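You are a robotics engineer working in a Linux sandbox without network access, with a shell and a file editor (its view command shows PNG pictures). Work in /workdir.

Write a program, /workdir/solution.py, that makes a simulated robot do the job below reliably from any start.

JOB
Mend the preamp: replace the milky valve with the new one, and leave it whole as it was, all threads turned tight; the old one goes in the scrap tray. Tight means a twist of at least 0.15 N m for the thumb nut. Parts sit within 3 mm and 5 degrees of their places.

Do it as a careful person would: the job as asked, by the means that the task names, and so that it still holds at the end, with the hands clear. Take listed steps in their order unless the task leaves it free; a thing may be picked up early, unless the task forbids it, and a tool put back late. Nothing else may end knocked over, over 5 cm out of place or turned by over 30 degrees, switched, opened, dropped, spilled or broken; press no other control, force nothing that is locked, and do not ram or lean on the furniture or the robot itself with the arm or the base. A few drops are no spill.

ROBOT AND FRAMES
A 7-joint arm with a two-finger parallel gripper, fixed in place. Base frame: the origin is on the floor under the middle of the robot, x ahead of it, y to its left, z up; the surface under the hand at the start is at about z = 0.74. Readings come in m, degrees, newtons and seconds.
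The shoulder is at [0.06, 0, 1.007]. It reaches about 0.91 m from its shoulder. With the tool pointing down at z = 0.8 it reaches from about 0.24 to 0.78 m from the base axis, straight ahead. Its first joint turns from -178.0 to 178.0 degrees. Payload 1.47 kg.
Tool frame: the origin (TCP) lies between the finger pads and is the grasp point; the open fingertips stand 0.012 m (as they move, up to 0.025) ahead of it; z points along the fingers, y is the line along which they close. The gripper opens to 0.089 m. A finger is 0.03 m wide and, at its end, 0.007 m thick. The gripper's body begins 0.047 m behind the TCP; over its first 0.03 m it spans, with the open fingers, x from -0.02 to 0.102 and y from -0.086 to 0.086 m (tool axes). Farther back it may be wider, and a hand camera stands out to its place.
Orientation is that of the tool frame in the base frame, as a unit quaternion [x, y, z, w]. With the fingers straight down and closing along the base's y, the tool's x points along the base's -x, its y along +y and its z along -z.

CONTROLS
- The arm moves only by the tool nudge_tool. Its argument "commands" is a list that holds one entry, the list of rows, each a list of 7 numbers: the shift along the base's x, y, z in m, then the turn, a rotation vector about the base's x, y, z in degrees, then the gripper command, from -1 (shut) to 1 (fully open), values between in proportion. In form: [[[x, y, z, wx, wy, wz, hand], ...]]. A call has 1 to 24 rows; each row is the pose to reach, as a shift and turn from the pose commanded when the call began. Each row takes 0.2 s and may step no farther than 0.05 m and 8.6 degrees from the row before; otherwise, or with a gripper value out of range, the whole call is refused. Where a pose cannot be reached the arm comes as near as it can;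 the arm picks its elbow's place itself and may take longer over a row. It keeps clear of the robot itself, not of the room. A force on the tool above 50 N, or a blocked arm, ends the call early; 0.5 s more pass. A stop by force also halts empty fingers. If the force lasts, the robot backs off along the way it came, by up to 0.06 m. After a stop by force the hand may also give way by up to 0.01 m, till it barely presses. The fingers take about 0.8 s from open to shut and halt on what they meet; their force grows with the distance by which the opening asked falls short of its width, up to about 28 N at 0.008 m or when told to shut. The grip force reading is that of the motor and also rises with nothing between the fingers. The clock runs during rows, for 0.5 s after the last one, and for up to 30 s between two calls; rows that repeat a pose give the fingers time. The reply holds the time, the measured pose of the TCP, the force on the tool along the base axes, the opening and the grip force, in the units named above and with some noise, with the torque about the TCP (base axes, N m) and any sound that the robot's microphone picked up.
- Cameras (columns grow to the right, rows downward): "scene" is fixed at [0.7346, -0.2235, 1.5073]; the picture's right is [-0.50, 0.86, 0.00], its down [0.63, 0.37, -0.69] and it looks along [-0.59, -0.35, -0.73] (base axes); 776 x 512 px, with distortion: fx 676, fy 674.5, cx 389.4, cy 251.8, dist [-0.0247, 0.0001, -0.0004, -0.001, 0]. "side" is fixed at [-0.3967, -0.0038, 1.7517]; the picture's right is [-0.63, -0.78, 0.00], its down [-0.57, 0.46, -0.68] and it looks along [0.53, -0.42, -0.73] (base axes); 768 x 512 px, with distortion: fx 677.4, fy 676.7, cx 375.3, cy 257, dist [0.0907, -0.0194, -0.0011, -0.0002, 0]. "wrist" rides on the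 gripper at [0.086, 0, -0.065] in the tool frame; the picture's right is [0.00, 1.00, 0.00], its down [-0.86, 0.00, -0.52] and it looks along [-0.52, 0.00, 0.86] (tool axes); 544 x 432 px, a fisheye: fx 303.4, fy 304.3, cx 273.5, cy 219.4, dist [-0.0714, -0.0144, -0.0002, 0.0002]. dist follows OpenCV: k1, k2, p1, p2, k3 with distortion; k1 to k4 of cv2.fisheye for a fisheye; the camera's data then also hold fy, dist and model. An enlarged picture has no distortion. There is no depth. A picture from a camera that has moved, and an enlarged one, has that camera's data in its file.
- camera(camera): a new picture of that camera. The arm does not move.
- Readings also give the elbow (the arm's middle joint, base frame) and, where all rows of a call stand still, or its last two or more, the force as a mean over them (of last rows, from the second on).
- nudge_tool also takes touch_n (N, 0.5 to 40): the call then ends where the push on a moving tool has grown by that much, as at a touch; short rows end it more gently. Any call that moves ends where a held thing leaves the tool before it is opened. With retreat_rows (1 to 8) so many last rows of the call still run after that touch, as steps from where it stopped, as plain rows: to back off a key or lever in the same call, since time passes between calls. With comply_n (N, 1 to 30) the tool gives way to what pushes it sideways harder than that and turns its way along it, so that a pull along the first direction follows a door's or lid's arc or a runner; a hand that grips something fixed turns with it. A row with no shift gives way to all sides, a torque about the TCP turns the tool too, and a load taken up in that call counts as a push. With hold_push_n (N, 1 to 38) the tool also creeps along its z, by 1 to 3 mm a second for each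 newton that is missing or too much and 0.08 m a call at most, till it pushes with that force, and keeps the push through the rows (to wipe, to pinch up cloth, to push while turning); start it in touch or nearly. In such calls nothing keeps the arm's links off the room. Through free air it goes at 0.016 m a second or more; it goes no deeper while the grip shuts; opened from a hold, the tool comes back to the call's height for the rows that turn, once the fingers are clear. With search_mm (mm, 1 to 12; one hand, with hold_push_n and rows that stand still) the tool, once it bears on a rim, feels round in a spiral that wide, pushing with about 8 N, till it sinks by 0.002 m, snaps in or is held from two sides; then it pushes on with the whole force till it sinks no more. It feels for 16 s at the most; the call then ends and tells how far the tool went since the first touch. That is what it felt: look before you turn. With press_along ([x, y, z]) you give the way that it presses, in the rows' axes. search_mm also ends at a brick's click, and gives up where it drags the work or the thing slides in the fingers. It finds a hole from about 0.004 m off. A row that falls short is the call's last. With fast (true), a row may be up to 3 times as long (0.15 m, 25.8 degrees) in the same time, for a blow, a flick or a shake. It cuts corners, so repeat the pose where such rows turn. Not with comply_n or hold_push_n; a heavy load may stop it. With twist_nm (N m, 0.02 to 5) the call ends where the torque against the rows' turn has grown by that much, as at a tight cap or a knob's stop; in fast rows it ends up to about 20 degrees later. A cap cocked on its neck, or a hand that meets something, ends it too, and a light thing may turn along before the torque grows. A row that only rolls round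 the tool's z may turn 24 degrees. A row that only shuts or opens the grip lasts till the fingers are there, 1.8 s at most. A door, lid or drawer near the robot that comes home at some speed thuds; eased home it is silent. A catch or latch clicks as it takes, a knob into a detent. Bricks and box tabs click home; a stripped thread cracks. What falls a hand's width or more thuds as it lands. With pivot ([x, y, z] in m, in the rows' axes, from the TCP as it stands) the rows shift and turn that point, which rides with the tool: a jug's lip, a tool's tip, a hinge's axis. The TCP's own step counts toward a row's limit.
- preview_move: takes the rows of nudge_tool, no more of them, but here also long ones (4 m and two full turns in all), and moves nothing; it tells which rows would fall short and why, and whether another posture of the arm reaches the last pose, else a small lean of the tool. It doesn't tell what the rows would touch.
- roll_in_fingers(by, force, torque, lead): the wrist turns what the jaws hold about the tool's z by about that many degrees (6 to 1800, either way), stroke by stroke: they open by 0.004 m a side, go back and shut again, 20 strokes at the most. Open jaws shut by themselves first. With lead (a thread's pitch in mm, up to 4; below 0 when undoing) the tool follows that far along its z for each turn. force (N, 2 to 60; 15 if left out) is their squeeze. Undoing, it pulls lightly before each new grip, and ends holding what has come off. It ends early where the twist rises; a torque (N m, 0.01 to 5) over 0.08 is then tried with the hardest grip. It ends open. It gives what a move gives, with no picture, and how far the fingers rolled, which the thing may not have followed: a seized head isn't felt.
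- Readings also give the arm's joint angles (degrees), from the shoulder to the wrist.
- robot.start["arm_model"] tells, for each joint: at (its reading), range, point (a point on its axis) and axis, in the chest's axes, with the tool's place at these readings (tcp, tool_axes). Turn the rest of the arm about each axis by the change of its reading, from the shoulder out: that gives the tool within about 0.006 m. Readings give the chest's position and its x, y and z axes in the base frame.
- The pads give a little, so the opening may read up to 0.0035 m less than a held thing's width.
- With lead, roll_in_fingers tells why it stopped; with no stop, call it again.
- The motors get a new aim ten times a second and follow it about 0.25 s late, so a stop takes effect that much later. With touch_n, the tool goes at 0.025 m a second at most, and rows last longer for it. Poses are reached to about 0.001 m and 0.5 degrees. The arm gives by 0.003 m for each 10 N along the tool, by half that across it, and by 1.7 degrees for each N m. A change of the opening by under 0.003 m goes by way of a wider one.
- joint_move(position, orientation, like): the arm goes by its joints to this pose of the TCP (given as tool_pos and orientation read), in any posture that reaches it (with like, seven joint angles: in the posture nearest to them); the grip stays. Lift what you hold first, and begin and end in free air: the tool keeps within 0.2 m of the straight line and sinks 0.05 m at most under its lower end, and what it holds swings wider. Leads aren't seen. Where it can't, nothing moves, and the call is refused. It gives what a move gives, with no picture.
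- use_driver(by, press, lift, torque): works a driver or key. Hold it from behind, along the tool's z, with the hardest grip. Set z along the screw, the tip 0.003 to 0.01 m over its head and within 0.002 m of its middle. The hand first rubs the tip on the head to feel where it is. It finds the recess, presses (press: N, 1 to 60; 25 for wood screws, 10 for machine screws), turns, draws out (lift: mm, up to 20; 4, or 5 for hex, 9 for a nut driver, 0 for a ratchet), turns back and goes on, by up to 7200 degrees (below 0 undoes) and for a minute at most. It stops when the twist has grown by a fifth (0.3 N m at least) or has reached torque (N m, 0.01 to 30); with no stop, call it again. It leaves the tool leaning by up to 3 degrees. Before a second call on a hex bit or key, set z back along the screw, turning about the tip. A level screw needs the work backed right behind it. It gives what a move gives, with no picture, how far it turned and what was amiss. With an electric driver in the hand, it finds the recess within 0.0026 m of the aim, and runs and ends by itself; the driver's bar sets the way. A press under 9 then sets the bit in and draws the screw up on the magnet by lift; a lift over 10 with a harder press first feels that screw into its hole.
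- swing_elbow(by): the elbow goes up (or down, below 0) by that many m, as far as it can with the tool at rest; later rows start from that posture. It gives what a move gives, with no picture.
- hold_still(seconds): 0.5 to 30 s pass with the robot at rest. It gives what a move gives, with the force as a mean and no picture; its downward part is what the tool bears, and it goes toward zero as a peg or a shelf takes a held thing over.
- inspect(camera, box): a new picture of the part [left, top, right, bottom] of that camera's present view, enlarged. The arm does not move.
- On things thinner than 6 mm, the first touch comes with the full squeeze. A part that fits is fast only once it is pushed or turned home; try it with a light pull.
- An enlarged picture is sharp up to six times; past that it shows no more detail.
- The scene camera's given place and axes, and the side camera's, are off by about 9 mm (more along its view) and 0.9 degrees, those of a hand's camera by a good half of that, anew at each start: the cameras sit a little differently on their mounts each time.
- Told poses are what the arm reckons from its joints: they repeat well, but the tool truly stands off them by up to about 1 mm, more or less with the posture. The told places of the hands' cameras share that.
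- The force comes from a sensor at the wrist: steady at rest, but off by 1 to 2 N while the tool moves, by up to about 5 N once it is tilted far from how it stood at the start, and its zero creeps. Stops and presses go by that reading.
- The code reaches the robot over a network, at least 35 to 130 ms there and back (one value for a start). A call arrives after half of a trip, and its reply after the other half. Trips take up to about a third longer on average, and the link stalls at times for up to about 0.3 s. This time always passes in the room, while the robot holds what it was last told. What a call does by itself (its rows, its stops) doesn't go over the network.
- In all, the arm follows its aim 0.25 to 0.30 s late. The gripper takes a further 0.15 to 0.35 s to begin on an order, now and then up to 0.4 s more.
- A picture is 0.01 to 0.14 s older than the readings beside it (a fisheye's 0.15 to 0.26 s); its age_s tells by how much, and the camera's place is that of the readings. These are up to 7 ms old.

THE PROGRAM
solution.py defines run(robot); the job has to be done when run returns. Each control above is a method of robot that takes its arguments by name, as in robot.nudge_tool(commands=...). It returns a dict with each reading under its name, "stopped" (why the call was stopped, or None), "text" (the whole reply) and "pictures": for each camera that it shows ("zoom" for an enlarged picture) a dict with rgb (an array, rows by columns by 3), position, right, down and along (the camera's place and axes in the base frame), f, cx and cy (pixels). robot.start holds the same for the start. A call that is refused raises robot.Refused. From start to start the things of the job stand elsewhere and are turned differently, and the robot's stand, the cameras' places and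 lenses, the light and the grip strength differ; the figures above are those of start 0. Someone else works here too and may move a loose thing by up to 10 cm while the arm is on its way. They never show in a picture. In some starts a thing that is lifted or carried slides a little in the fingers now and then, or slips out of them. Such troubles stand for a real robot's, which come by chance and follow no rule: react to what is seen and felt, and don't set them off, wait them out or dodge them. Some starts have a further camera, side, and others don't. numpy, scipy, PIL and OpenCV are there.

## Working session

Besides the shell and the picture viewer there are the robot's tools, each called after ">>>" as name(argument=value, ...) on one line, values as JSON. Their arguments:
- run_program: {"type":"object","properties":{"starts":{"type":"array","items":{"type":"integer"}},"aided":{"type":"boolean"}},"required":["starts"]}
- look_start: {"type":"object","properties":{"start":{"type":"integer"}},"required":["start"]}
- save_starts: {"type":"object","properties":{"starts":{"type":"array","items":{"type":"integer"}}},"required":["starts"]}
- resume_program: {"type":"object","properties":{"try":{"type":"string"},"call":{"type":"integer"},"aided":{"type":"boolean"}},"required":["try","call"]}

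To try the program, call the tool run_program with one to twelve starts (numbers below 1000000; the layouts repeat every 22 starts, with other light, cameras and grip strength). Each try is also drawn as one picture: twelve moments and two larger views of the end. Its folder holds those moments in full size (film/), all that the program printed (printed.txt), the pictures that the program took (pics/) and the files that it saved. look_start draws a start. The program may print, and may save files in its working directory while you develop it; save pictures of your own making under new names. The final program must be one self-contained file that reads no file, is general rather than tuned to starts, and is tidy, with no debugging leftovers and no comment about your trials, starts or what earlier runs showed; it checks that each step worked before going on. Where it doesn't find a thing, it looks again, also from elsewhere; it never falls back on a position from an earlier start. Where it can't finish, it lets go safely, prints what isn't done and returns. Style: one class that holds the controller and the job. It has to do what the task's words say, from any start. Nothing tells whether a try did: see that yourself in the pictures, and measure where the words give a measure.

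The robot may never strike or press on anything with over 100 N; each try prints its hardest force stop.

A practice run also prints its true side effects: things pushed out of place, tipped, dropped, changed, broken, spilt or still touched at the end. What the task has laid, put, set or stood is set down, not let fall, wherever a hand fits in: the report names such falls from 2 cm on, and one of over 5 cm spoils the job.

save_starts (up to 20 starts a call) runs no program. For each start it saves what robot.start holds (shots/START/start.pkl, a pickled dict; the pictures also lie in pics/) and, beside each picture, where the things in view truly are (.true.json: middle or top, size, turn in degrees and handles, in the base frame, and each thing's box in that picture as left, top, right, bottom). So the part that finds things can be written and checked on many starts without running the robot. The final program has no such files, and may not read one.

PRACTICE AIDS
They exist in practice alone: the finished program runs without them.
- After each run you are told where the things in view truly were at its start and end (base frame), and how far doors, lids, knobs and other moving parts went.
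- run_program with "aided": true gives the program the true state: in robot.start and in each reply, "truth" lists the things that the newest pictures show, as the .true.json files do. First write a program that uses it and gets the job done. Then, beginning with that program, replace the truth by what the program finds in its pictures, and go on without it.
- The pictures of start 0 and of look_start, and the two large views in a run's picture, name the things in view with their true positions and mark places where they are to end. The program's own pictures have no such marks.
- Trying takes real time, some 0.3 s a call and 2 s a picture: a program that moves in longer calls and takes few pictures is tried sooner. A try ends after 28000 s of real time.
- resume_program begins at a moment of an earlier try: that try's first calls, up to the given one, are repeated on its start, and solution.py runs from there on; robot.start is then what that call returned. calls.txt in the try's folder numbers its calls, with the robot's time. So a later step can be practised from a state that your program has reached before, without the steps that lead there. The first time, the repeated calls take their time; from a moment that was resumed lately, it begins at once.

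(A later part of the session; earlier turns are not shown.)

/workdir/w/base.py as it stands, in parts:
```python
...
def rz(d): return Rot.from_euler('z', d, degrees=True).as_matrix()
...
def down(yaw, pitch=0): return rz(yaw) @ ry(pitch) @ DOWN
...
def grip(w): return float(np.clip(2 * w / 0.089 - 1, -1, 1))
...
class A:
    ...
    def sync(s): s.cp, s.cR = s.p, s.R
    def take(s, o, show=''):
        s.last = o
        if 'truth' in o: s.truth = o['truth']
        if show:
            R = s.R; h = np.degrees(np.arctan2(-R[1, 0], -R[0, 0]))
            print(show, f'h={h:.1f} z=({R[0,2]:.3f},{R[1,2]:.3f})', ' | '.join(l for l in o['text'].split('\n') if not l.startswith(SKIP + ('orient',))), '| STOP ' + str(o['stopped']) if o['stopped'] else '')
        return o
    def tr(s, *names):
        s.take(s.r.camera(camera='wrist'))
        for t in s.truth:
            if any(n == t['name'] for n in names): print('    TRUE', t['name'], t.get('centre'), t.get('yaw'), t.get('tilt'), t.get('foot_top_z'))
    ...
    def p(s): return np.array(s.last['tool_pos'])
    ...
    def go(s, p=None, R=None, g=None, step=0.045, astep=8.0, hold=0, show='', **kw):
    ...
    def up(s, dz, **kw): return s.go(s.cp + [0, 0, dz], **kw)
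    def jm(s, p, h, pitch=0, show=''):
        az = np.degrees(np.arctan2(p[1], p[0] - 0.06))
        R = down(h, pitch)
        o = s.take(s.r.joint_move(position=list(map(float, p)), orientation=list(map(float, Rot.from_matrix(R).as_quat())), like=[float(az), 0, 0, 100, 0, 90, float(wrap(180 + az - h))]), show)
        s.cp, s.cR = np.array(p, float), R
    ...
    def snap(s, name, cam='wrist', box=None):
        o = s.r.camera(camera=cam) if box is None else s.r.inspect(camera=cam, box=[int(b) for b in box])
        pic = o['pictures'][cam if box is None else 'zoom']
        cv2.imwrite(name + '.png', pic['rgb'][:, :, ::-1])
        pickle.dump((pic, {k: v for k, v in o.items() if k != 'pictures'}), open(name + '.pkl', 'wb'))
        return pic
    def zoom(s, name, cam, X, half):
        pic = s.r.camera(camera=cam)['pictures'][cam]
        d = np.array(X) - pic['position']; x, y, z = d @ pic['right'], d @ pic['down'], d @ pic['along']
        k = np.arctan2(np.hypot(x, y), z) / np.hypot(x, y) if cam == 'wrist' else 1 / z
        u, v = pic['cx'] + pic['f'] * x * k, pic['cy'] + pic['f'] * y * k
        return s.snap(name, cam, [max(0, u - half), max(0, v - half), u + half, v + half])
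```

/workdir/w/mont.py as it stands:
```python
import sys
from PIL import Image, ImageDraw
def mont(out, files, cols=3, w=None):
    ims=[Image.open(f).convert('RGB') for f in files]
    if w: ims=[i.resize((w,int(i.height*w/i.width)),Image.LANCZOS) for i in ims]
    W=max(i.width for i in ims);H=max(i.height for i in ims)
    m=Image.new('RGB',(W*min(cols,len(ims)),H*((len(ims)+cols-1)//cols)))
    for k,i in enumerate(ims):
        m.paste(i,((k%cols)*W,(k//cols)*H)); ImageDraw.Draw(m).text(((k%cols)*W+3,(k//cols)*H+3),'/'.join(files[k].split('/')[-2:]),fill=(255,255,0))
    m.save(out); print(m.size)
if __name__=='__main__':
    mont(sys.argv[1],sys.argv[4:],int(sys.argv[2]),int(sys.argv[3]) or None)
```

```bash
cd /workdir; d=$(ls -d runs/* | tail -1); cat $d/printed.txt; cd $d; python3 ../../w/mont.py ../../w/m.png 3 500 n0.png n1.png n1s.png n2.png n2s.png n3.png n4.png n4z.png n4s.png
```

```text
jm h=0.1 z=(-0.002,-0.004) clock: 1.6 | tool_pos: [0.263, -0.5058, 1.0505] | ft_force: [0.1, -0.2, 0.5] | moment: [0.03, 0.02, -0.01] | opening: 0.0888 | grip_force: 0.0 | joint angles: [-66.0, 13.1, -2.4, 86.9, 0.4, 79.8, 111.5] 
still h=0.1 z=(-0.002,-0.000) clock: 2.8 | tool_pos: [0.2624, -0.5059, 1.05] | ft_force: [-0.1, 0.0, 0.1] | mean force: [0.07, 0.06, 0.12] | moment: [0.0, -0.02, 0.0] | opening: 0.0888 | grip_force: 0.2 | joint angles: [-66.1, 13.3, -2.4, 86.8, 0.5, 80.0, 111.4] 
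above h=0.1 z=(0.000,-0.002) clock: 4.6 | tool_pos: [0.2628, -0.5059, 0.93] | ft_force: [0.0, -0.1, 0.2] | moment: [0.02, -0.01, 0.0] | opening: 0.04 | grip_force: 0.0 | joint angles: [-64.8, 16.1, -3.7, 102.8, 1.2, 61.1, 111.0] 
still h=0.1 z=(0.000,-0.002) clock: 5.7 | tool_pos: [0.2628, -0.5059, 0.9301] | ft_force: [-0.3, 0.0, 0.0] | mean force: [-0.05, -0.13, 0.1] | moment: [-0.01, -0.05, 0.0] | opening: 0.04 | grip_force: 0.0 | joint angles: [-64.8, 16.1, -3.7, 102.8, 1.2, 61.1, 111.0] 
down h=0.1 z=(0.000,0.000) clock: 7.7 | tool_pos: [0.2628, -0.5058, 0.9079] | ft_force: [-0.1, 0.3, 0.9] | moment: [0.02, 0.02, 0.0] | opening: 0.04 | grip_force: 0.1 | joint angles: [-64.5, 17.4, -4.0, 104.7, 1.4, 57.9, 110.8] | stopped in row 3: the force on the tool changed by as much as was asked; the commanded pose now lies on the row's line, as far along as the tool got | STOP stopped in row 3: the force on the tool changed by as much as was asked; the commanded pose now lies on the row's line, as far along as the tool got
shut h=0.1 z=(0.000,-0.002) clock: 9.1 | tool_pos: [0.263, -0.506, 0.9092] | ft_force: [0.0, 0.0, 2.5] | mean force: [-0.02, 0.19, 1.62] | moment: [-0.01, -0.02, 0.0] | opening: 0.0236 | grip_force: 28.5 | joint angles: [-64.5, 17.3, -4.0, 104.6, 1.4, 58.0, 110.8] 
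    TRUE thumb nut [0.263, -0.506, 0.892] -180.0 0 [0.884, 0.9]
    TRUE thumb nut [0.127, -0.506, 0.892] -180.0 0 [0.884, 0.9]
roll {'by': -360, 'lead': -1.0, 'force': 30} h=179.8 z=(0.002,-0.002) clock: 34.1 | tool_pos: [0.2628, -0.506, 0.9096] | ft_force: [0.0, -0.1, 0.4] | mean force: [0.06, 0.05, 0.11] | moment: [0.01, -0.01, 0.0] | opening: 0.0355 | grip_force: 0.0 | joint angles: [-84.8, 18.0, 18.6, 104.6, -6.6, 58.2, -63.4] | fingers rolled: -360.0 | strokes: 3 
    TRUE thumb nut [0.263, -0.506, 0.893] 180.0 0 [0.885, 0.901]
    TRUE thumb nut [0.127, -0.506, 0.892] -180.0 0 [0.884, 0.9]
roll {'by': -360, 'lead': -1.0, 'force': 30} h=-179.8 z=(0.008,0.000) clock: 71.5 | tool_pos: [0.2634, -0.506, 0.9101] | ft_force: [0.1, -0.2, -0.1] | mean force: [0.27, -0.13, 0.01] | moment: [0.02, 0.01, 0.0] | opening: 0.0355 | grip_force: 0.0 | joint angles: [-85.6, 18.1, 19.4, 104.6, -6.4, 58.2, -64.0] | fingers rolled: -360.0 | strokes: 4 
    TRUE thumb nut [0.263, -0.506, 0.894] -180.0 0 [0.886, 0.902]
    TRUE thumb nut [0.127, -0.506, 0.892] -180.0 0 [0.884, 0.9]
roll {'by': -360, 'lead': -1.0, 'force': 30} h=-179.8 z=(0.008,0.004) clock: 109.0 | tool_pos: [0.2625, -0.506, 0.9114] | ft_force: [0.1, -0.4, 0.4] | mean force: [0.07, -0.24, 0.3] | moment: [0.06, 0.0, 0.01] | opening: 0.0355 | grip_force: 0.0 | joint angles: [-87.1, 18.3, 21.0, 104.2, -7.0, 58.8, -63.8] | fingers rolled: -360.0 | strokes: 4 
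    TRUE thumb nut [0.263, -0.506, 0.894] -180.0 0 [0.886, 0.902]
    TRUE thumb nut [0.127, -0.506, 0.892] -180.0 0 [0.884, 0.9]
roll {'by': -360, 'lead': -1.0, 'force': 30} h=-179.2 z=(0.012,0.010) clock: 145.5 | tool_pos: [0.2629, -0.506, 0.9122] | ft_force: [0.1, 0.0, 0.1] | mean force: [-0.02, 0.01, 0.19] | moment: [0.01, 0.02, 0.0] | opening: 0.0355 | grip_force: 0.1 | joint angles: [-87.5, 18.5, 21.3, 103.8, -6.7, 59.4, -64.5] | fingers rolled: -360.0 | strokes: 4 
    TRUE thumb nut [0.263, -0.506, 0.895] -179.0 0 [0.887, 0.903]
    TRUE thumb nut [0.127, -0.506, 0.892] -180.0 0 [0.884, 0.9]
roll {'by': -360, 'lead': -1.0, 'force': 30} h=-179.0 z=(0.012,0.018) clock: 182.5 | tool_pos: [0.2629, -0.5061, 0.9129] | ft_force: [-0.1, 0.0, 0.2] | mean force: [-0.13, -0.04, 0.05] | moment: [0.0, 0.0, 0.0] | opening: 0.0355 | grip_force: 0.1 | joint angles: [-88.1, 18.9, 22.0, 103.2, -6.8, 60.1, -64.7] | fingers rolled: -360.0 | strokes: 4 
    TRUE thumb nut [0.263, -0.506, 0.896] -179.0 0 [0.888, 0.904]
    TRUE thumb nut [0.127, -0.506, 0.892] -180.0 0 [0.884, 0.9]
roll {'by': -360, 'lead': -1.0, 'force': 30} h=-178.5 z=(0.020,0.028) clock: 217.0 | tool_pos: [0.2632, -0.5066, 0.9194] | ft_force: [0.1, -0.1, -0.3] | moment: [0.02, 0.01, 0.01] | opening: 0.0236 | grip_force: 27.2 | joint angles: [-88.4, 18.9, 22.3, 102.1, -6.1, 61.6, -65.7] | fingers rolled: -360.0 | strokes: 4 | stopped: it has come off its thread and is still held | STOP it has come off its thread and is still held
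    TRUE thumb nut [0.263, -0.506, 0.903] -178.0 0 [0.895, 0.911]
    TRUE thumb nut [0.127, -0.506, 0.892] -180.0 0 [0.884, 0.9]
lift h=-178.5 z=(0.020,0.028) clock: 219.2 | tool_pos: [0.2629, -0.5065, 0.9496] | ft_force: [-0.2, 0.0, -0.3] | moment: [0.0, -0.02, 0.0] | opening: 0.0236 | grip_force: 28.0 | joint angles: [-88.3, 17.2, 22.2, 99.2, -5.1, 66.0, -66.3] 
    TRUE thumb nut [0.263, -0.506, 0.933] -178.0 0 [0.925, 0.941]
    TRUE thumb nut [0.127, -0.506, 0.892] -180.0 0 [0.884, 0.9]
(1500, 1500)
```

View /workdir/w/m.png

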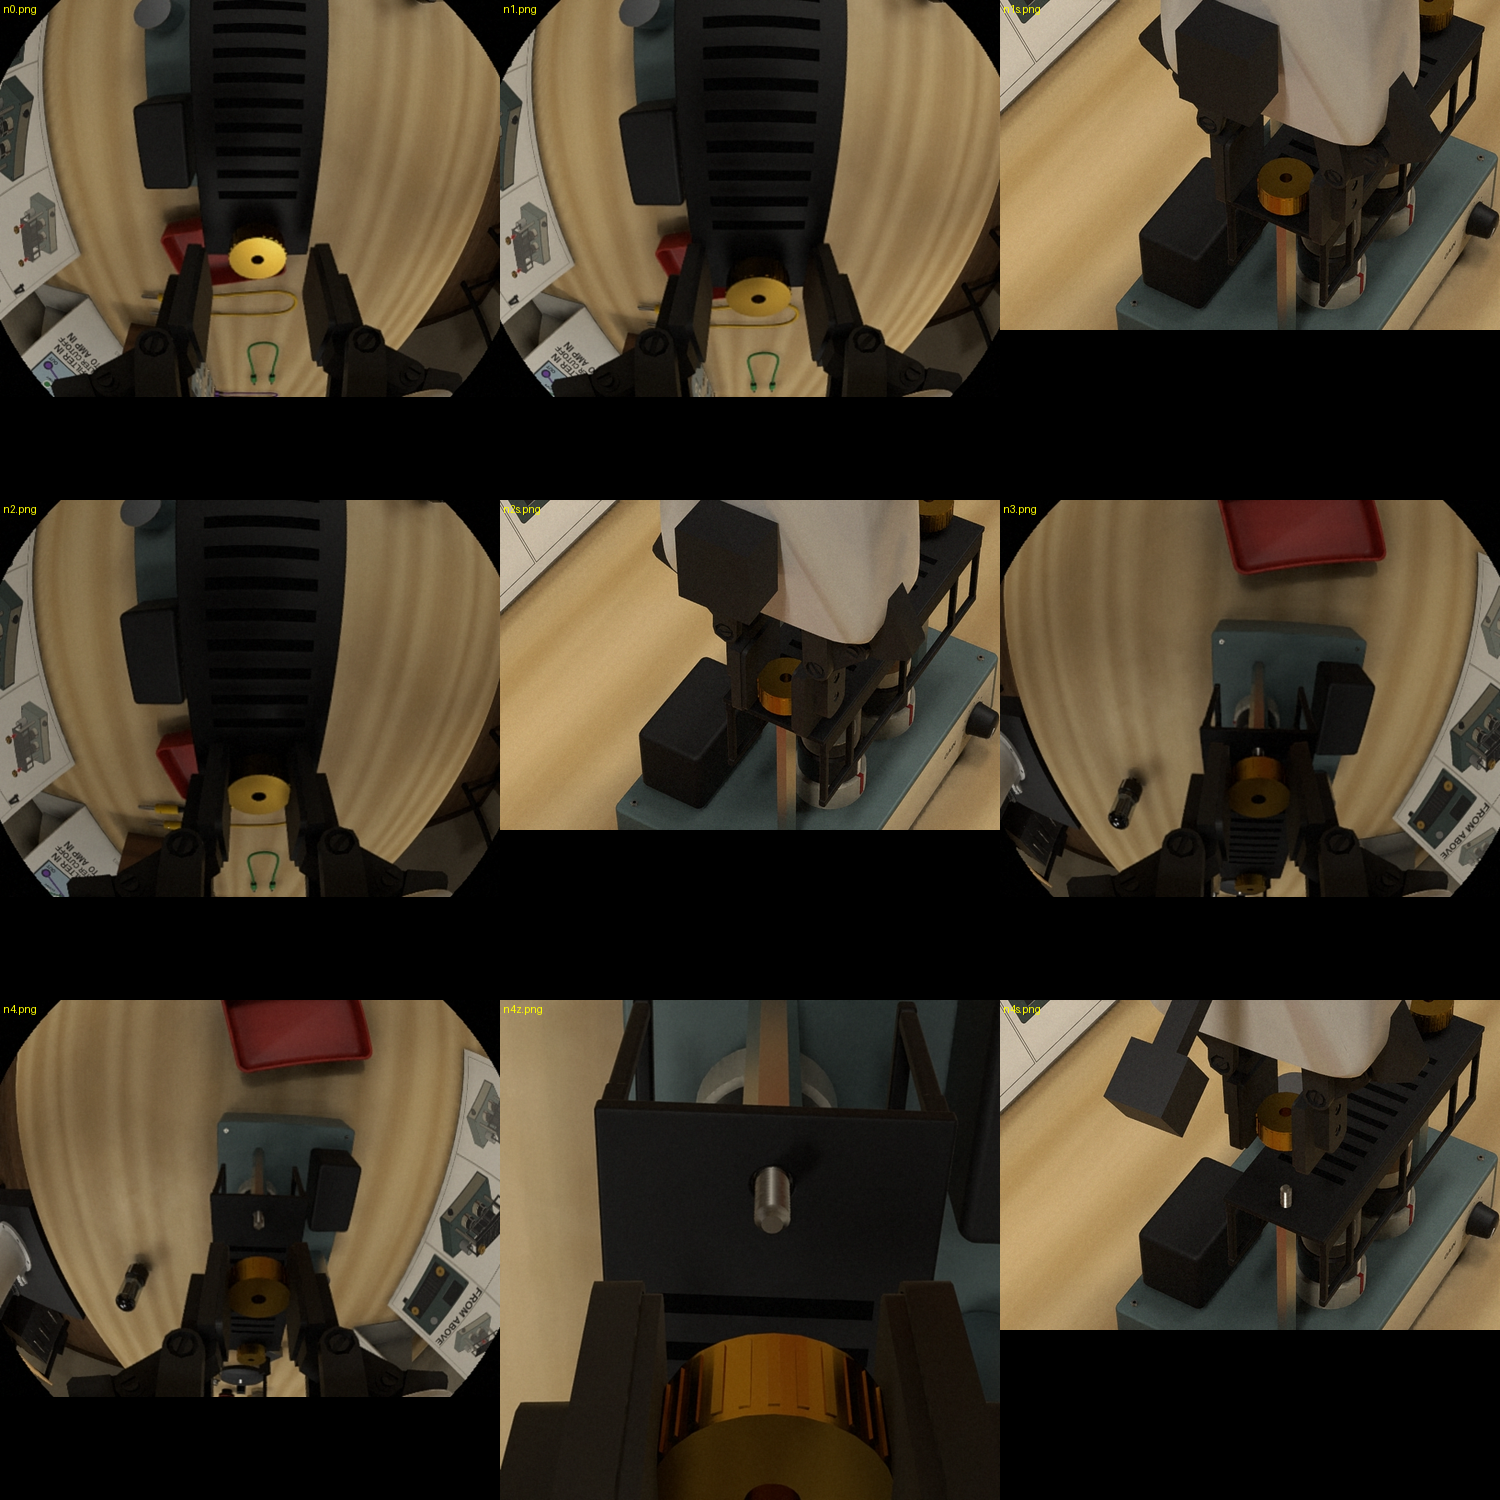

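```bash
cd /workdir; cat >> w/base.py <<'EOF'
    def spin(s, deg, dz=0, show='', per=23.5, **kw):
        n = int(np.ceil(abs(deg) / per))
        rows = [[0, 0, dz * k / n, 0, 0, deg * k / n, s.g] for k in range(1, n + 1)]
        o = s.take(s.r.nudge_tool(commands=[[list(map(float, r)) for r in rows]], **kw), show)
        s.cp = s.cp + [0, 0, dz]; s.cR = rz(deg) @ s.cR
        if o['stopped'] or 'out of reach' in o['text']: s.sync()
        return o
    @property
    def j7(s): return s.last['joint angles'][6]
    @property
    def h(s): return np.degrees(np.arctan2(-s.cR[1, 0], -s.cR[0, 0]))
EOF
cat w/base.py > solution.py; cat >> solution.py <<'EOF'
import time
def run(robot):
    a = A(robot); t0 = time.time()
    G = np.array([0.195, -0.506, 0]); yaw = -180
    L = lambda x, y, z: G + rz(yaw) @ [x, y, z]
    for sx, park in ((-1, [0.25, -0.41]), (1, [0.31, -0.41])):
        P = L(0.068 * sx, 0, 1.0)
        az = np.degrees(np.arctan2(P[1], P[0] - 0.06))
        a.g = grip(0.036)
        a.jm(P, az + 180 - 160, show='jm')
        a.go(L(0.068 * sx, 0, 0.9115), show='down')
        for i in range(9):
            a.go(g=-1, show='shut')
            try:
                a.spin(320, 0.0007, show='undo')
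            except robot.Refused as e:
                print('refused', e); a.spin(320, 0, show='undo')
            z = a.cp[2]
            o = a.up(0.002, hold=2, show='pull')
            if o['ft_force'][2] > -2.5: break
            a.go([*a.cp[:2], 0.9115 + 0.0007 * (i + 1)])
            a.go(g=grip(0.034))
            a.spin(-320, show='back')
        a.tr('thumb nut'); print('real', time.time() - t0)
        a.up(0.03, show='lift')
        a.go([*park, a.cp[2]], down(180))
        a.go([*park, 0.78])
        a.go([*park, 0.76], touch_n=3, step=0.005, show='set')
        a.go(g=grip(0.04), show='open')
        a.up(0.05); a.tr('thumb nut'); a.snap(f'nut{sx}')
        a.go([*park, 1.0])
    a.g = grip(0.075)
    a.go(L(0, 0, 1.0), down(180))
    a.go(L(0, 0, 0.93)); a.snap('g0')
    a.go(L(0, 0, 0.888), show='at guard')
    a.go(g=-1, show='shut'); a.snap('g1')
    a.up(0.015, step=0.005, show='lift')
    a.up(0.07, step=0.02, show='lift'); a.snap('g2'); a.tr('valve guard', 'valve', 'milky valve'); a.zoom('g2s', 'scene', L(0, 0, 0.9), 100)
    a.go([0.29, -0.33, a.cp[2]])
    a.go([0.29, -0.33, 0.805])
    a.go([0.29, -0.33, 0.785], touch_n=3, step=0.005, show='set')
    a.go(g=grip(0.075), show='open')
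    a.up(0.05); a.tr('valve guard'); a.snap('g3')
    a.up(0.12); a.snap('g4')
    a.go(L(0.026, 0, 0.96), g=grip(0.05)); a.snap('m0'); a.zoom('m0z', 'wrist', L(0, 0, 0.85), 80); a.zoom('m0s', 'scene', L(0, 0, 0.83), 80)
    print('real', time.time() - t0)
EOF
```

```text
(no output)
```

>>> run_program(starts=[0], aided=true)

```text
start 0: the program ran to its end; ended at 74 s after 63 calls; force stops 3, the hardest at 67 N; side effects: preamp was pushed out of place; picture: runs/005_start0/film.png
truly, at the start (base frame, m): valve guard middle [0.195, -0.506, 0.859], turned -180.0 degrees; thumb nut middle [0.263, -0.506, 0.892], turned -180.0 degrees; thumb nut middle [0.127, -0.506, 0.892], turned -180.0 degrees; valve middle [0.221, -0.506, 0.828], turned -180.0 degrees; new valve middle [0.077, -0.345, 0.782], turned 108.0 degrees; milky valve middle [0.169, -0.506, 0.828], turned -180.0 degrees; scrap tray top [0.385, -0.537, 0.744], turned -167.0 degrees
truly, at the end (base frame, m): valve guard middle [0.295, -0.325, 0.859], turned -180.0 degrees; thumb nut middle [0.363, -0.324, 0.893], turned 85.0 degrees; thumb nut middle [0.227, -0.326, 0.892], turned 179.0 degrees; valve middle [0.321, -0.325, 0.828], turned -180.0 degrees; new valve middle [0.077, -0.345, 0.782], turned 108.0 degrees; milky valve middle [0.269, -0.325, 0.828], turned -180.0 degrees; scrap tray top [0.385, -0.537, 0.744], turned -167.0 degrees; valve preamp middle [0.295, -0.349, 0.817], turned -180.0 degrees; valve holder middle [-0.007, -0.445, 0.751], turned -149.0 degrees; scrap tray middle [0.385, -0.537, 0.754], turned -167.0 degrees; preamp gain knob middle [0.23, -0.283, 0.764], turned to -140.0 degrees (shut -140.0, open 140.0); pop shield middle [-0.13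, -0.535, 0.869], turned -130.0 degrees; leaflet middle [0.205, -0.843, 0.873], turned 178.0 degrees; shield holder middle [-0.13, -0.535, 0.752], turned -130.0 degrees; stand stem middle [-0.16, -0.445, 0.78], turned 180.0 degrees; yellow synth lead middle [0.501, -0.515, 0.743]
truly, parts that move: preamp gain knob turns from -140 (shut) to 140 (open) degrees: -140 at the start, -140 to -140 on the way, -140 at the end; red power switch turns from -14 (shut) to 14 (open) degrees: -14 at the start, -14 to -14 on the way, -14 at the end
6, -53.0] | stops so far: 2, the hardest at 67 N 
    TRUE thumb nut [0.271, -0.503, 0.893] 84.0 0 [0.885, 0.901]
    TRUE thumb nut [0.135, -0.502, 0.892] 178.0 0 [0.884, 0.9]
at guard h=-180.0 z=(0.000,-0.002) clock: 56.7 | tool_pos: [0.1958, -0.5061, 0.8899] | ft_force: [0.0, -0.2, 0.1] | moment: [0.01, 0.0, 0.0] | opening: 0.0748 | grip_force: 0.0 | joint angles: [-80.2, 14.9, 5.6, 111.5, -1.8, 53.6, -73.6] | stops so far: 2, the hardest at 67 N 
shut h=179.7 z=(-0.004,0.008) clock: 58.6 | tool_pos: [0.1961, -0.5033, 0.8875] | ft_force: [-0.3, 5.3, 1.9] | mean force: [-0.22, 3.33, 1.33] | moment: [0.01, 0.0, 0.0] | opening: 0.052 | grip_force: 27.7 | joint angles: [-80.0, 15.0, 5.6, 111.7, -1.9, 53.9, -73.1] | stops so far: 2, the hardest at 67 N 
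lift h=179.8 z=(-0.006,0.020) clock: 60.0 | tool_pos: [0.1951, -0.5028, 0.8911] | ft_force: [-0.1, -0.8, -22.4] | moment: [0.19, 0.18, -0.12] | opening: 0.052 | grip_force: 27.6 | joint angles: [-79.9, 14.9, 5.4, 110.9, -1.8, 55.4, -73.5] | stops so far: 2, the hardest at 67 N 
lift h=-179.9 z=(-0.010,0.020) clock: 61.4 | tool_pos: [0.1955, -0.5022, 0.9655] | ft_force: [0.0, -0.3, -25.9] | moment: [0.44, 0.21, -0.01] | opening: 0.052 | grip_force: 27.7 | joint angles: [-79.2, 10.6, 4.8, 103.9, -1.3, 66.8, -74.1] | stops so far: 2, the hardest at 67 N 
    TRUE valve guard [0.202, -0.501, 0.936] 180.0 3 [0.91, 0.962]
    TRUE valve [0.227, -0.498, 0.904] -180.0 4 [0.861, 0.948]
    TRUE milky valve [0.175, -0.498, 0.905] -180.0 4 [0.861, 0.949]
set h=-179.9 z=(0.012,-0.010) clock: 65.7 | tool_pos: [0.2926, -0.3277, 0.8861] | ft_force: [0.3, 0.1, -17.6] | moment: [0.22, 0.06, 0.09] | opening: 0.0516 | grip_force: 27.7 | joint angles: [-69.5, -7.4, 14.7, 139.3, 2.8, 46.9, -57.0] | stops so far: 3, the hardest at 67 N | stopped in row 2: the force on the tool changed by as much as was asked; the commanded pose now lies on the row's line, as far along as the tool got | STOP stopped in row 2: the force on the tool changed by as much as was asked; the commanded pose now lies on the row's line, as far along as the tool got
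open h=-179.9 z=(0.012,-0.010) clock: 68.8 | tool_pos: [0.2909, -0.3269, 0.886] | ft_force: [0.2, -0.3, 0.2] | mean force: [-0.04, 0.56, -1.81] | moment: [0.04, 0.04, 0.0] | opening: 0.0751 | grip_force: 0.1 | joint angles: [-69.4, -7.6, 14.5, 139.6, 2.8, 47.0, -57.1] | stops so far: 3, the hardest at 67 N 
    TRUE valve guard [0.295, -0.325, 0.859] -180.0 0 [0.835, 0.884]
real 166.04908800125122
```

```bash
cd /workdir; d=$(ls -d runs/* | tail -1); cat $d/printed.txt | cut -c1-330; tail -1 $d/calls.txt; cd $d; python3 ../../w/mont.py ../../w/m.png 3 500 nut1.png g0.png g1.png g2.png g2s.png g4.png m0.png m0z.png m0s.png
```

```text
jm h=-48.3 z=(-0.005,0.004) clock: 1.3 | tool_pos: [0.2628, -0.5061, 1.0] | ft_force: [-0.1, -0.3, 0.0] | moment: [0.05, 0.0, 0.0] | opening: 0.0888 | grip_force: 0.0 | joint angles: [-52.2, 14.4, -18.2, 94.1, 4.5, 72.6, 157.1] 
down h=-48.3 z=(-0.001,-0.002) clock: 3.1 | tool_pos: [0.2629, -0.5058, 0.9114] | ft_force: [0.0, -0.3, 0.1] | moment: [0.05, -0.01, 0.0] | opening: 0.0364 | grip_force: 0.0 | joint angles: [-51.6, 18.0, -18.4, 104.4, 6.5, 58.6, 155.7] 
shut h=-48.3 z=(-0.001,-0.002) clock: 4.5 | tool_pos: [0.2628, -0.506, 0.9115] | ft_force: [-0.6, -0.4, 0.2] | mean force: [-0.27, -0.23, 0.1] | moment: [-0.01, 0.0, 0.01] | opening: 0.0248 | grip_force: 28.1 | joint angles: [-51.6, 18.0, -18.4, 104.4, 6.4, 58.6, 155.7] 
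undo h=-88.1 z=(-0.003,-0.000) clock: 7.9 | tool_pos: [0.263, -0.5062, 0.9122] | ft_force: [-0.3, 0.1, 0.5] | moment: [0.01, -0.01, 0.0] | opening: 0.0248 | grip_force: 27.6 | joint angles: [-85.4, 18.1, 19.4, 104.1, -7.0, 59.0, -155.3] 
pull h=-88.2 z=(-0.001,0.001) clock: 9.1 | tool_pos: [0.263, -0.5062, 0.9122] | ft_force: [0.3, -1.3, -5.0] | mean force: [0.55, -1.48, -4.18] | moment: [0.0, -0.01, 0.0] | opening: 0.0248 | grip_force: 27.6 | joint angles: [-85.4, 18.1, 19.3, 104.1, -7.0, 59.0, -155.1] 
back h=-48.3 z=(0.002,-0.001) clock: 14.4 | tool_pos: [0.2635, -0.5061, 0.9117] | ft_force: [0.1, 0.2, 0.4] | moment: [-0.03, -0.01, 0.0] | opening: 0.0336 | grip_force: 0.1 | joint angles: [-52.0, 17.9, -18.0, 104.3, 6.4, 58.7, 155.8] 
shut h=-48.2 z=(0.002,-0.001) clock: 15.8 | tool_pos: [0.2632, -0.5064, 0.9126] | ft_force: [0.0, 0.3, 0.7] | mean force: [0.07, 0.16, 0.31] | moment: [0.0, -0.03, -0.01] | opening: 0.0244 | grip_force: 27.7 | joint angles: [-52.1, 17.9, -17.9, 104.2, 6.4, 58.8, 155.6] 
undo h=-88.1 z=(-0.003,-0.000) clock: 19.1 | tool_pos: [0.2627, -0.5064, 0.9134] | ft_force: [-0.5, -0.2, 0.9] | moment: [-0.01, 0.04, 0.03] | opening: 0.0244 | grip_force: 28.1 | joint angles: [-85.9, 18.1, 19.8, 104.0, -7.2, 59.1, -155.3] 
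pull h=-88.2 z=(-0.003,-0.000) clock: 20.3 | tool_pos: [0.2627, -0.5064, 0.9134] | ft_force: [0.0, -0.5, -2.3] | mean force: [-0.03, -0.86, -2.05] | moment: [-0.03, 0.01, 0.03] | opening: 0.0244 | grip_force: 27.9 | joint angles: [-85.8, 18.1, 19.8, 104.1, -7.1, 59.1, -155.1] 
    TRUE thumb nut [0.263, -0.506, 0.893] 100.0 0 [0.885, 0.901]
    TRUE thumb nut [0.127, -0.506, 0.892] -180.0 0 [0.884, 0.9]
real 45.011996269226074
lift h=-88.1 z=(0.001,0.007) clock: 21.1 | tool_pos: [0.2649, -0.5045, 0.9358] | ft_force: [3.4, 0.0, -2.5] | moment: [0.06, 0.26, 0.02] | opening: 0.0163 | grip_force: 7.6 | joint angles: [-85.7, 16.6, 19.9, 102.0, -6.0, 62.7, -155.6] 
set h=-89.0 z=(0.025,-0.092) clock: 24.1 | tool_pos: [0.2612, -0.4909, 0.9255] | ft_force: [0.0, 0.4, 1.0] | moment: [0.02, 0.0, -0.01] | opening: 0.0 | grip_force: 22.5 | joint angles: [-85.2, 10.5, 18.7, 113.2, -5.2, 51.5, -155.0] | stops so far: 1, the hardest at 67 N | stopped in row 2: the force on the tool changed by as mu
open h=-89.0 z=(0.025,-0.092) clock: 25.4 | tool_pos: [0.2607, -0.492, 0.9249] | ft_force: [0.1, 0.2, 0.1] | mean force: [-0.24, 0.39, 0.71] | moment: [-0.04, 0.02, 0.0] | opening: 0.04 | grip_force: 0.1 | joint angles: [-85.2, 10.7, 18.6, 113.0, -5.3, 51.6, -155.0] | stops so far: 1, the hardest at 67 N 
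    TRUE thumb nut [0.271, -0.503, 0.893] 84.0 0 [0.885, 0.901]
    TRUE thumb nut [0.135, -0.502, 0.892] 180.0 0 [0.884, 0.9]
jm h=-62.3 z=(0.002,-0.001) clock: 34.6 | tool_pos: [0.1268, -0.5057, 0.9998] | ft_force: [0.3, 0.2, 0.2] | moment: [-0.03, 0.05, 0.0] | opening: 0.04 | grip_force: 0.1 | joint angles: [-65.3, 6.9, -18.3, 103.6, 2.5, 69.8, 158.0] | stops so far: 1, the hardest at 67 N 
down h=-62.3 z=(0.000,0.012) clock: 35.8 | tool_pos: [0.1277, -0.5062, 0.9241] | ft_force: [0.2, 0.8, 2.0] | moment: [0.05, -0.02, 0.02] | opening: 0.036 | grip_force: 0.7 | joint angles: [-64.6, 11.1, -18.9, 111.1, 4.3, 59.1, 156.8] | stops so far: 2, the hardest at 67 N | stopped in row 2: the force on the tool passed its limi
shut h=-62.3 z=(0.002,0.011) clock: 37.4 | tool_pos: [0.1275, -0.5062, 0.9242] | ft_force: [-0.2, 0.2, 0.4] | mean force: [0.23, 0.34, 1.18] | moment: [-0.02, 0.02, 0.0] | opening: 0.0 | grip_force: 21.6 | joint angles: [-64.6, 11.1, -18.9, 111.1, 4.2, 59.1, 156.8] | stops so far: 2, the hardest at 67 N 
undo h=-102.1 z=(0.005,0.007) clock: 40.8 | tool_pos: [0.1275, -0.5064, 0.9243] | ft_force: [0.4, -0.2, 0.0] | moment: [0.01, 0.05, 0.0] | opening: 0.0 | grip_force: 21.4 | joint angles: [-86.1, 10.3, 3.8, 111.5, -0.4, 58.5, -160.0] | stops so far: 2, the hardest at 67 N 
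pull h=-102.2 z=(0.005,0.007) clock: 42.0 | tool_pos: [0.1274, -0.5064, 0.9263] | ft_force: [0.3, 0.3, 0.0] | mean force: [0.07, 0.16, 0.03] | moment: [-0.04, 0.04, -0.01] | opening: 0.0 | grip_force: 22.0 | joint angles: [-86.1, 10.2, 3.7, 111.3, -0.4, 58.8, -160.0] | stops so far: 2, the hardest at 67 N 
    TRUE thumb nut [0.271, -0.503, 0.893] 84.0 0 [0.885, 0.901]
    TRUE thumb nut [0.135, -0.502, 0.892] 178.0 0 [0.884, 0.9]
real 83.06549215316772
lift h=-102.2 z=(0.005,0.004) clock: 43.0 | tool_pos: [0.1279, -0.5059, 0.9575] | ft_force: [0.2, 0.1, -0.1] | moment: [-0.01, 0.02, -0.01] | opening: 0.0 | grip_force: 21.7 | joint angles: [-85.8, 8.4, 3.5, 108.3, -0.2, 63.5, -160.0] | stops so far: 2, the hardest at 67 N 
set h=-179.9 z=(-0.000,0.004) clock: 48.6 | tool_pos: [0.3098, -0.4106, 0.7642] | ft_force: [0.2, 0.1, 0.4] | moment: [-0.01, 0.04, 0.0] | opening: 0.0 | grip_force: 22.0 | joint angles: [-70.6, 22.2, 11.7, 126.0, -8.0, 32.6, -53.1] | stops so far: 2, the hardest at 67 N | stopped in row 5: the force on the tool changed by as mu
open h=-179.9 z=(-0.000,0.004) clock: 50.0 | tool_pos: [0.3101, -0.4103, 0.7641] | ft_force: [0.4, 0.0, 0.0] | mean force: [0.13, 0.31, 0.62] | moment: [-0.01, 0.06, 0.0] | opening: 0.04 | grip_force: 0.1 | joint angles: [-70.5, 22.2, 11.7, 126.0, -8.0, 32.6, -53.0] | stops so far: 2, the hardest at 67 N 
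    TRUE thumb nut [0.271, -0.503, 0.893] 84.0 0 [0.885, 0.901]
    TRUE thumb nut [0.135, -0.502, 0.892] 178.0 0 [0.884, 0.9]
at guard h=-180.0 z=(0.000,-0.002) clock: 56.7 | tool_pos: [0.1958, -0.5061, 0.8899] | ft_force: [0.0, -0.2, 0.1] | moment: [0.01, 0.0, 0.0] | opening: 0.0748 | grip_force: 0.0 | joint angles: [-80.2, 14.9, 5.6, 111.5, -1.8, 53.6, -73.6] | stops so far: 2, the hardest at 67 N 
shut h=179.7 z=(-0.004,0.008) clock: 58.6 | tool_pos: [0.1961, -0.5033, 0.8875] | ft_force: [-0.3, 5.3, 1.9] | mean force: [-0.22, 3.33, 1.33] | moment: [0.01, 0.0, 0.0] | opening: 0.052 | grip_force: 27.7 | joint angles: [-80.0, 15.0, 5.6, 111.7, -1.9, 53.9, -73.1] | stops so far: 2, the hardest at 67 N 
lift h=179.8 z=(-0.006,0.020) clock: 60.0 | tool_pos: [0.1951, -0.5028, 0.8911] | ft_force: [-0.1, -0.8, -22.4] | moment: [0.19, 0.18, -0.12] | opening: 0.052 | grip_force: 27.6 | joint angles: [-79.9, 14.9, 5.4, 110.9, -1.8, 55.4, -73.5] | stops so far: 2, the hardest at 67 N 
lift h=-179.9 z=(-0.010,0.020) clock: 61.4 | tool_pos: [0.1955, -0.5022, 0.9655] | ft_force: [0.0, -0.3, -25.9] | moment: [0.44, 0.21, -0.01] | opening: 0.052 | grip_force: 27.7 | joint angles: [-79.2, 10.6, 4.8, 103.9, -1.3, 66.8, -74.1] | stops so far: 2, the hardest at 67 N 
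    TRUE valve guard [0.202, -0.501, 0.936] 180.0 3 [0.91, 0.962]
    TRUE valve [0.227, -0.498, 0.904] -180.0 4 [0.861, 0.948]
    TRUE milky valve [0.175, -0.498, 0.905] -180.0 4 [0.861, 0.949]
set h=-179.9 z=(0.012,-0.010) clock: 65.7 | tool_pos: [0.2926, -0.3277, 0.8861] | ft_force: [0.3, 0.1, -17.6] | moment: [0.22, 0.06, 0.09] | opening: 0.0516 | grip_force: 27.7 | joint angles: [-69.5, -7.4, 14.7, 139.3, 2.8, 46.9, -57.0] | stops so far: 3, the hardest at 67 N | stopped in row 2: the force on the tool changed by a
open h=-179.9 z=(0.012,-0.010) clock: 68.8 | tool_pos: [0.2909, -0.3269, 0.886] | ft_force: [0.2, -0.3, 0.2] | mean force: [-0.04, 0.56, -1.81] | moment: [0.04, 0.04, 0.0] | opening: 0.0751 | grip_force: 0.1 | joint angles: [-69.4, -7.6, 14.5, 139.6, 2.8, 47.0, -57.1] | stops so far: 3, the hardest at 67 N 
    TRUE valve guard [0.295, -0.325, 0.859] -180.0 0 [0.835, 0.884]
real 166.04908800125122
63 74.1 s inspect
(1500, 1500)
```

View /workdir/w/m.png

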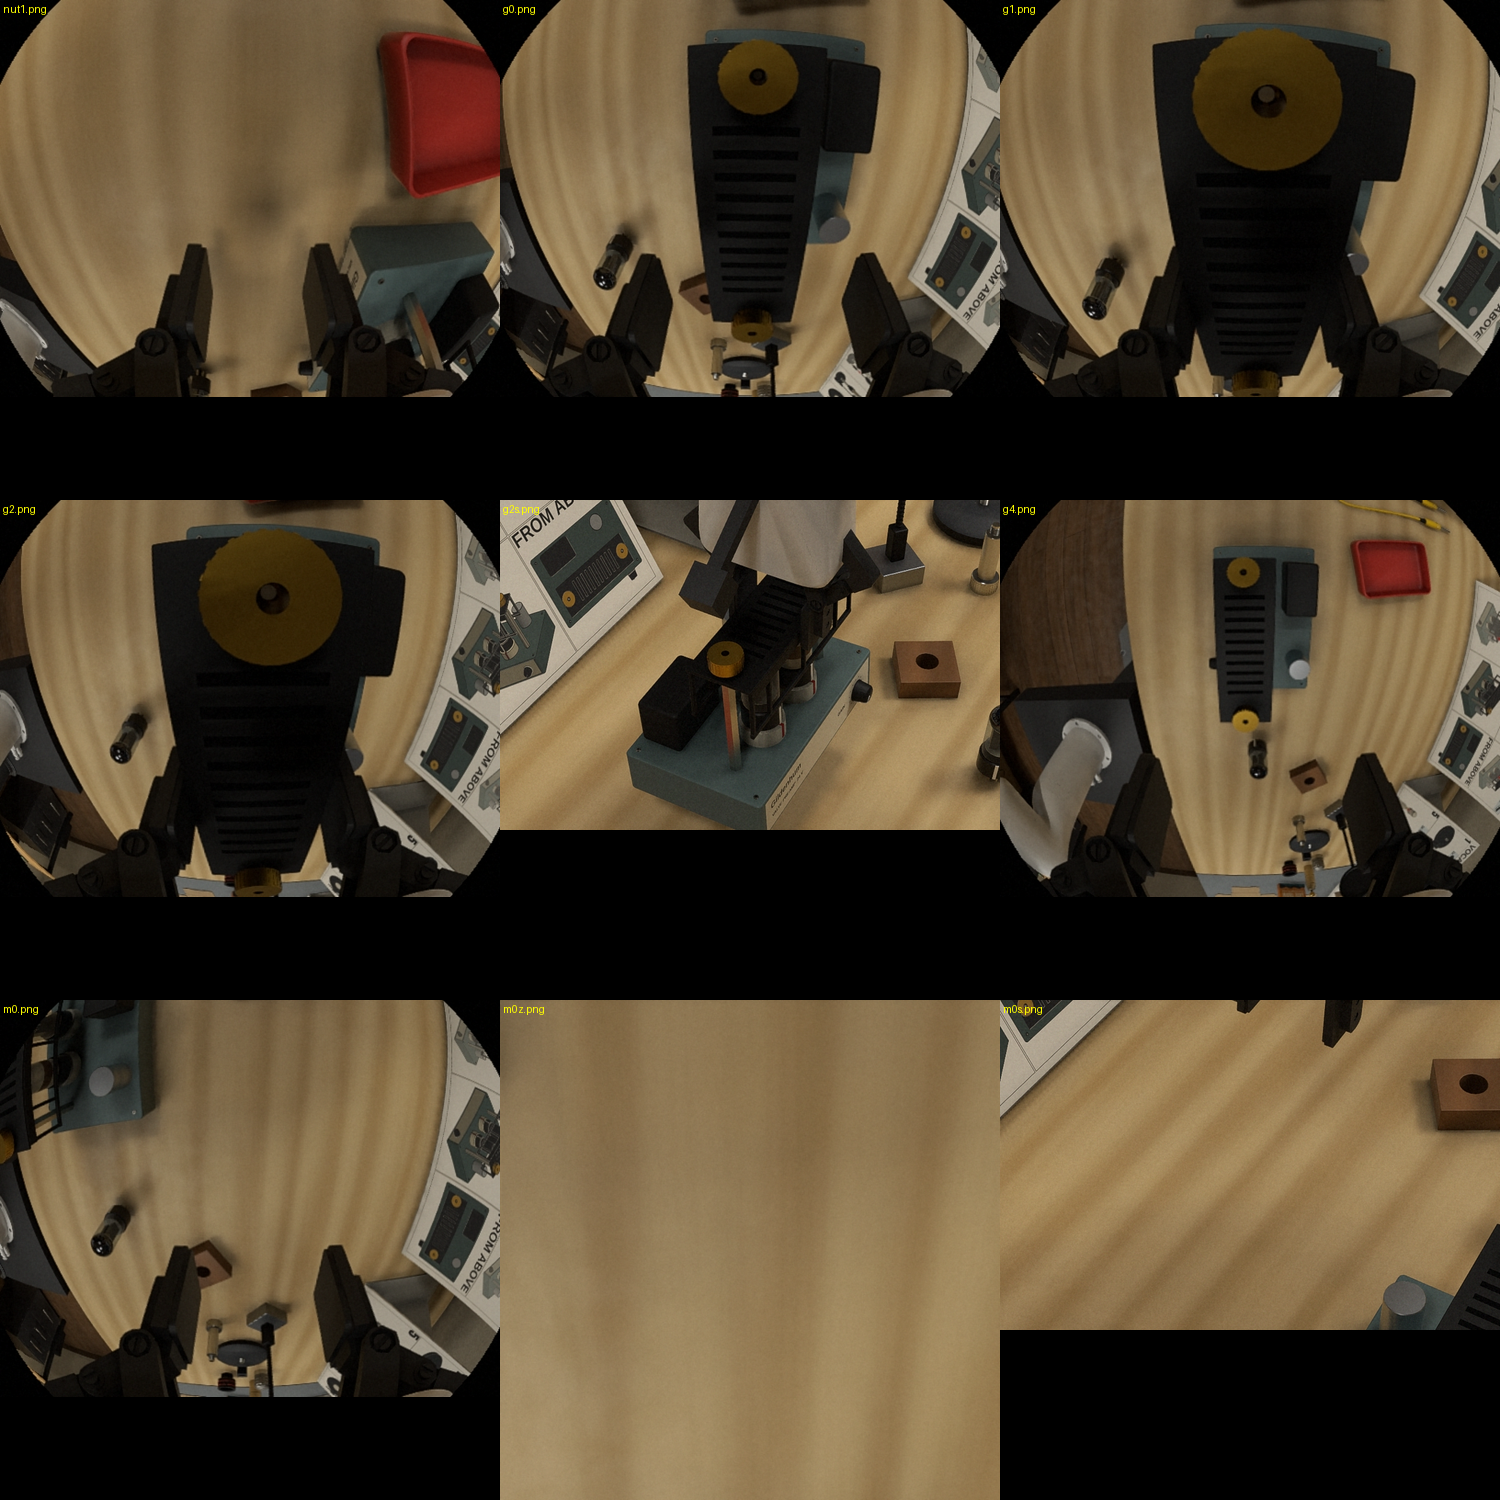

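```bash
cd /workdir; cat >> w/base.py <<'EOF'
    def rows(s, rows, show='', **kw):
        """rows: list of (dz, deg, g)"""
        rr = [[0, 0, float(z), 0, 0, float(d), float(g)] for z, d, g in rows]
        o = s.take(s.r.nudge_tool(commands=[rr], **kw), show)
        s.cp = s.cp + [0, 0, rows[-1][0]]; s.cR = rz(rows[-1][1]) @ s.cR; s.g = rows[-1][2]
        if o['stopped'] or 'out of reach' in o['text']: s.sync()
        return o
EOF
cat w/base.py > solution.py; cat >> solution.py <<'EOF'
import time
def run(robot):
    a = A(robot); t0 = time.time()
    G = np.array([0.195, -0.506, 0]); yaw = -180
    L = lambda x, y, z: G + rz(yaw) @ [x, y, z]
    for sx, park in ((-1, [0.25, -0.41]), (1, [0.31, -0.41])):
        P = L(0.068 * sx, 0, 1.0)
        az = np.degrees(np.arctan2(P[1], P[0] - 0.06))
        a.go(g=grip(0.036))
        a.jm(P, az + 180 - 165, show='jm')
        a.go(L(0.068 * sx, 0, 0.9115), show='down')
        S = 336
        for i in range(9):
            z = a.cp[2]; dz = 0.0008 * S / 360
            n = 14 if sx < 0 else 10
            rows = [(0, 0, -1)] + [(dz * k / n, S * k / n, -1) for k in range(1, n + 1)] + [(dz + 0.003, S, -1)] * 2
            try:
                o = a.rows(rows, show='undo', fast=n < 14)
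            except robot.Refused as e:
                print('refused', e); n = 14
                rows = [(0, 0, -1)] + [(dz * k / n, S * k / n, -1) for k in range(1, n + 1)] + [(dz + 0.003, S, -1)] * 2
                o = a.rows(rows, show='undo')
            print('   lag', a.cp[2] - a.p[2])
            if a.cp[2] - a.p[2] < 0.001: break
            g = grip(0.034)
            a.rows([(-0.003, 0, -1), (-0.003, 0, g)] + [(-0.003, -S * k / n, g) for k in range(1, n + 1)], show='back', fast=n < 14)
        else: return
        a.tr('thumb nut'); print('real', time.time() - t0)
        o = a.up(0.012, show='lift', touch_n=5)
        if o['stopped']: return
        a.up(0.02)
        a.go([*park, a.cp[2]], down(180))
        a.go([*park, 0.775])
        a.go([*park, 0.76], touch_n=3, step=0.005, show='set')
        a.go(g=grip(0.04), show='open')
        a.up(0.05); a.tr('thumb nut'); a.snap(f'nut{sx}')
        a.go([*park, 1.0])
    a.g = grip(0.075)
    a.go(L(0, 0, 1.0), down(180))
    a.go(L(0, 0, 0.93)); a.snap('g0')
    a.go(L(0, 0, 0.888), show='at guard')
    a.go(g=-1, show='shut'); a.snap('g1')
    o = a.up(0.015, step=0.005, show='lift', touch_n=8)
    if o['stopped']: return
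    a.up(0.07, step=0.02, show='lift'); a.snap('g2'); a.tr('valve guard', 'valve', 'milky valve'); a.zoom('g2s', 'scene', L(0, 0, 0.9), 100)
    a.go([0.29, -0.33, a.cp[2]])
    a.go([0.29, -0.33, 0.805])
    a.go([0.29, -0.33, 0.785], touch_n=3, step=0.005, show='set')
    a.go(g=grip(0.075), show='open')
    a.up(0.05); a.tr('valve guard'); a.snap('g3')
    a.up(0.12); a.snap('g4')
    a.go(L(0.026, 0, 0.96), g=grip(0.05)); a.snap('m0'); a.zoom('m0z', 'wrist', L(0, 0, 0.85), 80); a.zoom('m0s', 'scene', L(0, 0, 0.83), 80)
    print('real', time.time() - t0)
EOF
cat > w/pr.sh <<'EOF'
#!/bin/bash
d=${1:-$(ls -d /workdir/runs/* | tail -1)}
sed -e 's/ | joint angles: \[[^]]*\]//; s/the force on the tool changed by as much as was asked; the commanded pose now lies on the row.s line, as far along as the tool got/TOUCH/g; s/ft_force/F/; s/tool_pos/p/; s/grip_force/gf/' $d/printed.txt | cut -c1-${2:-300}
tail -1 $d/calls.txt
EOF
chmod +x w/pr.sh
```

```text
(no output)
```

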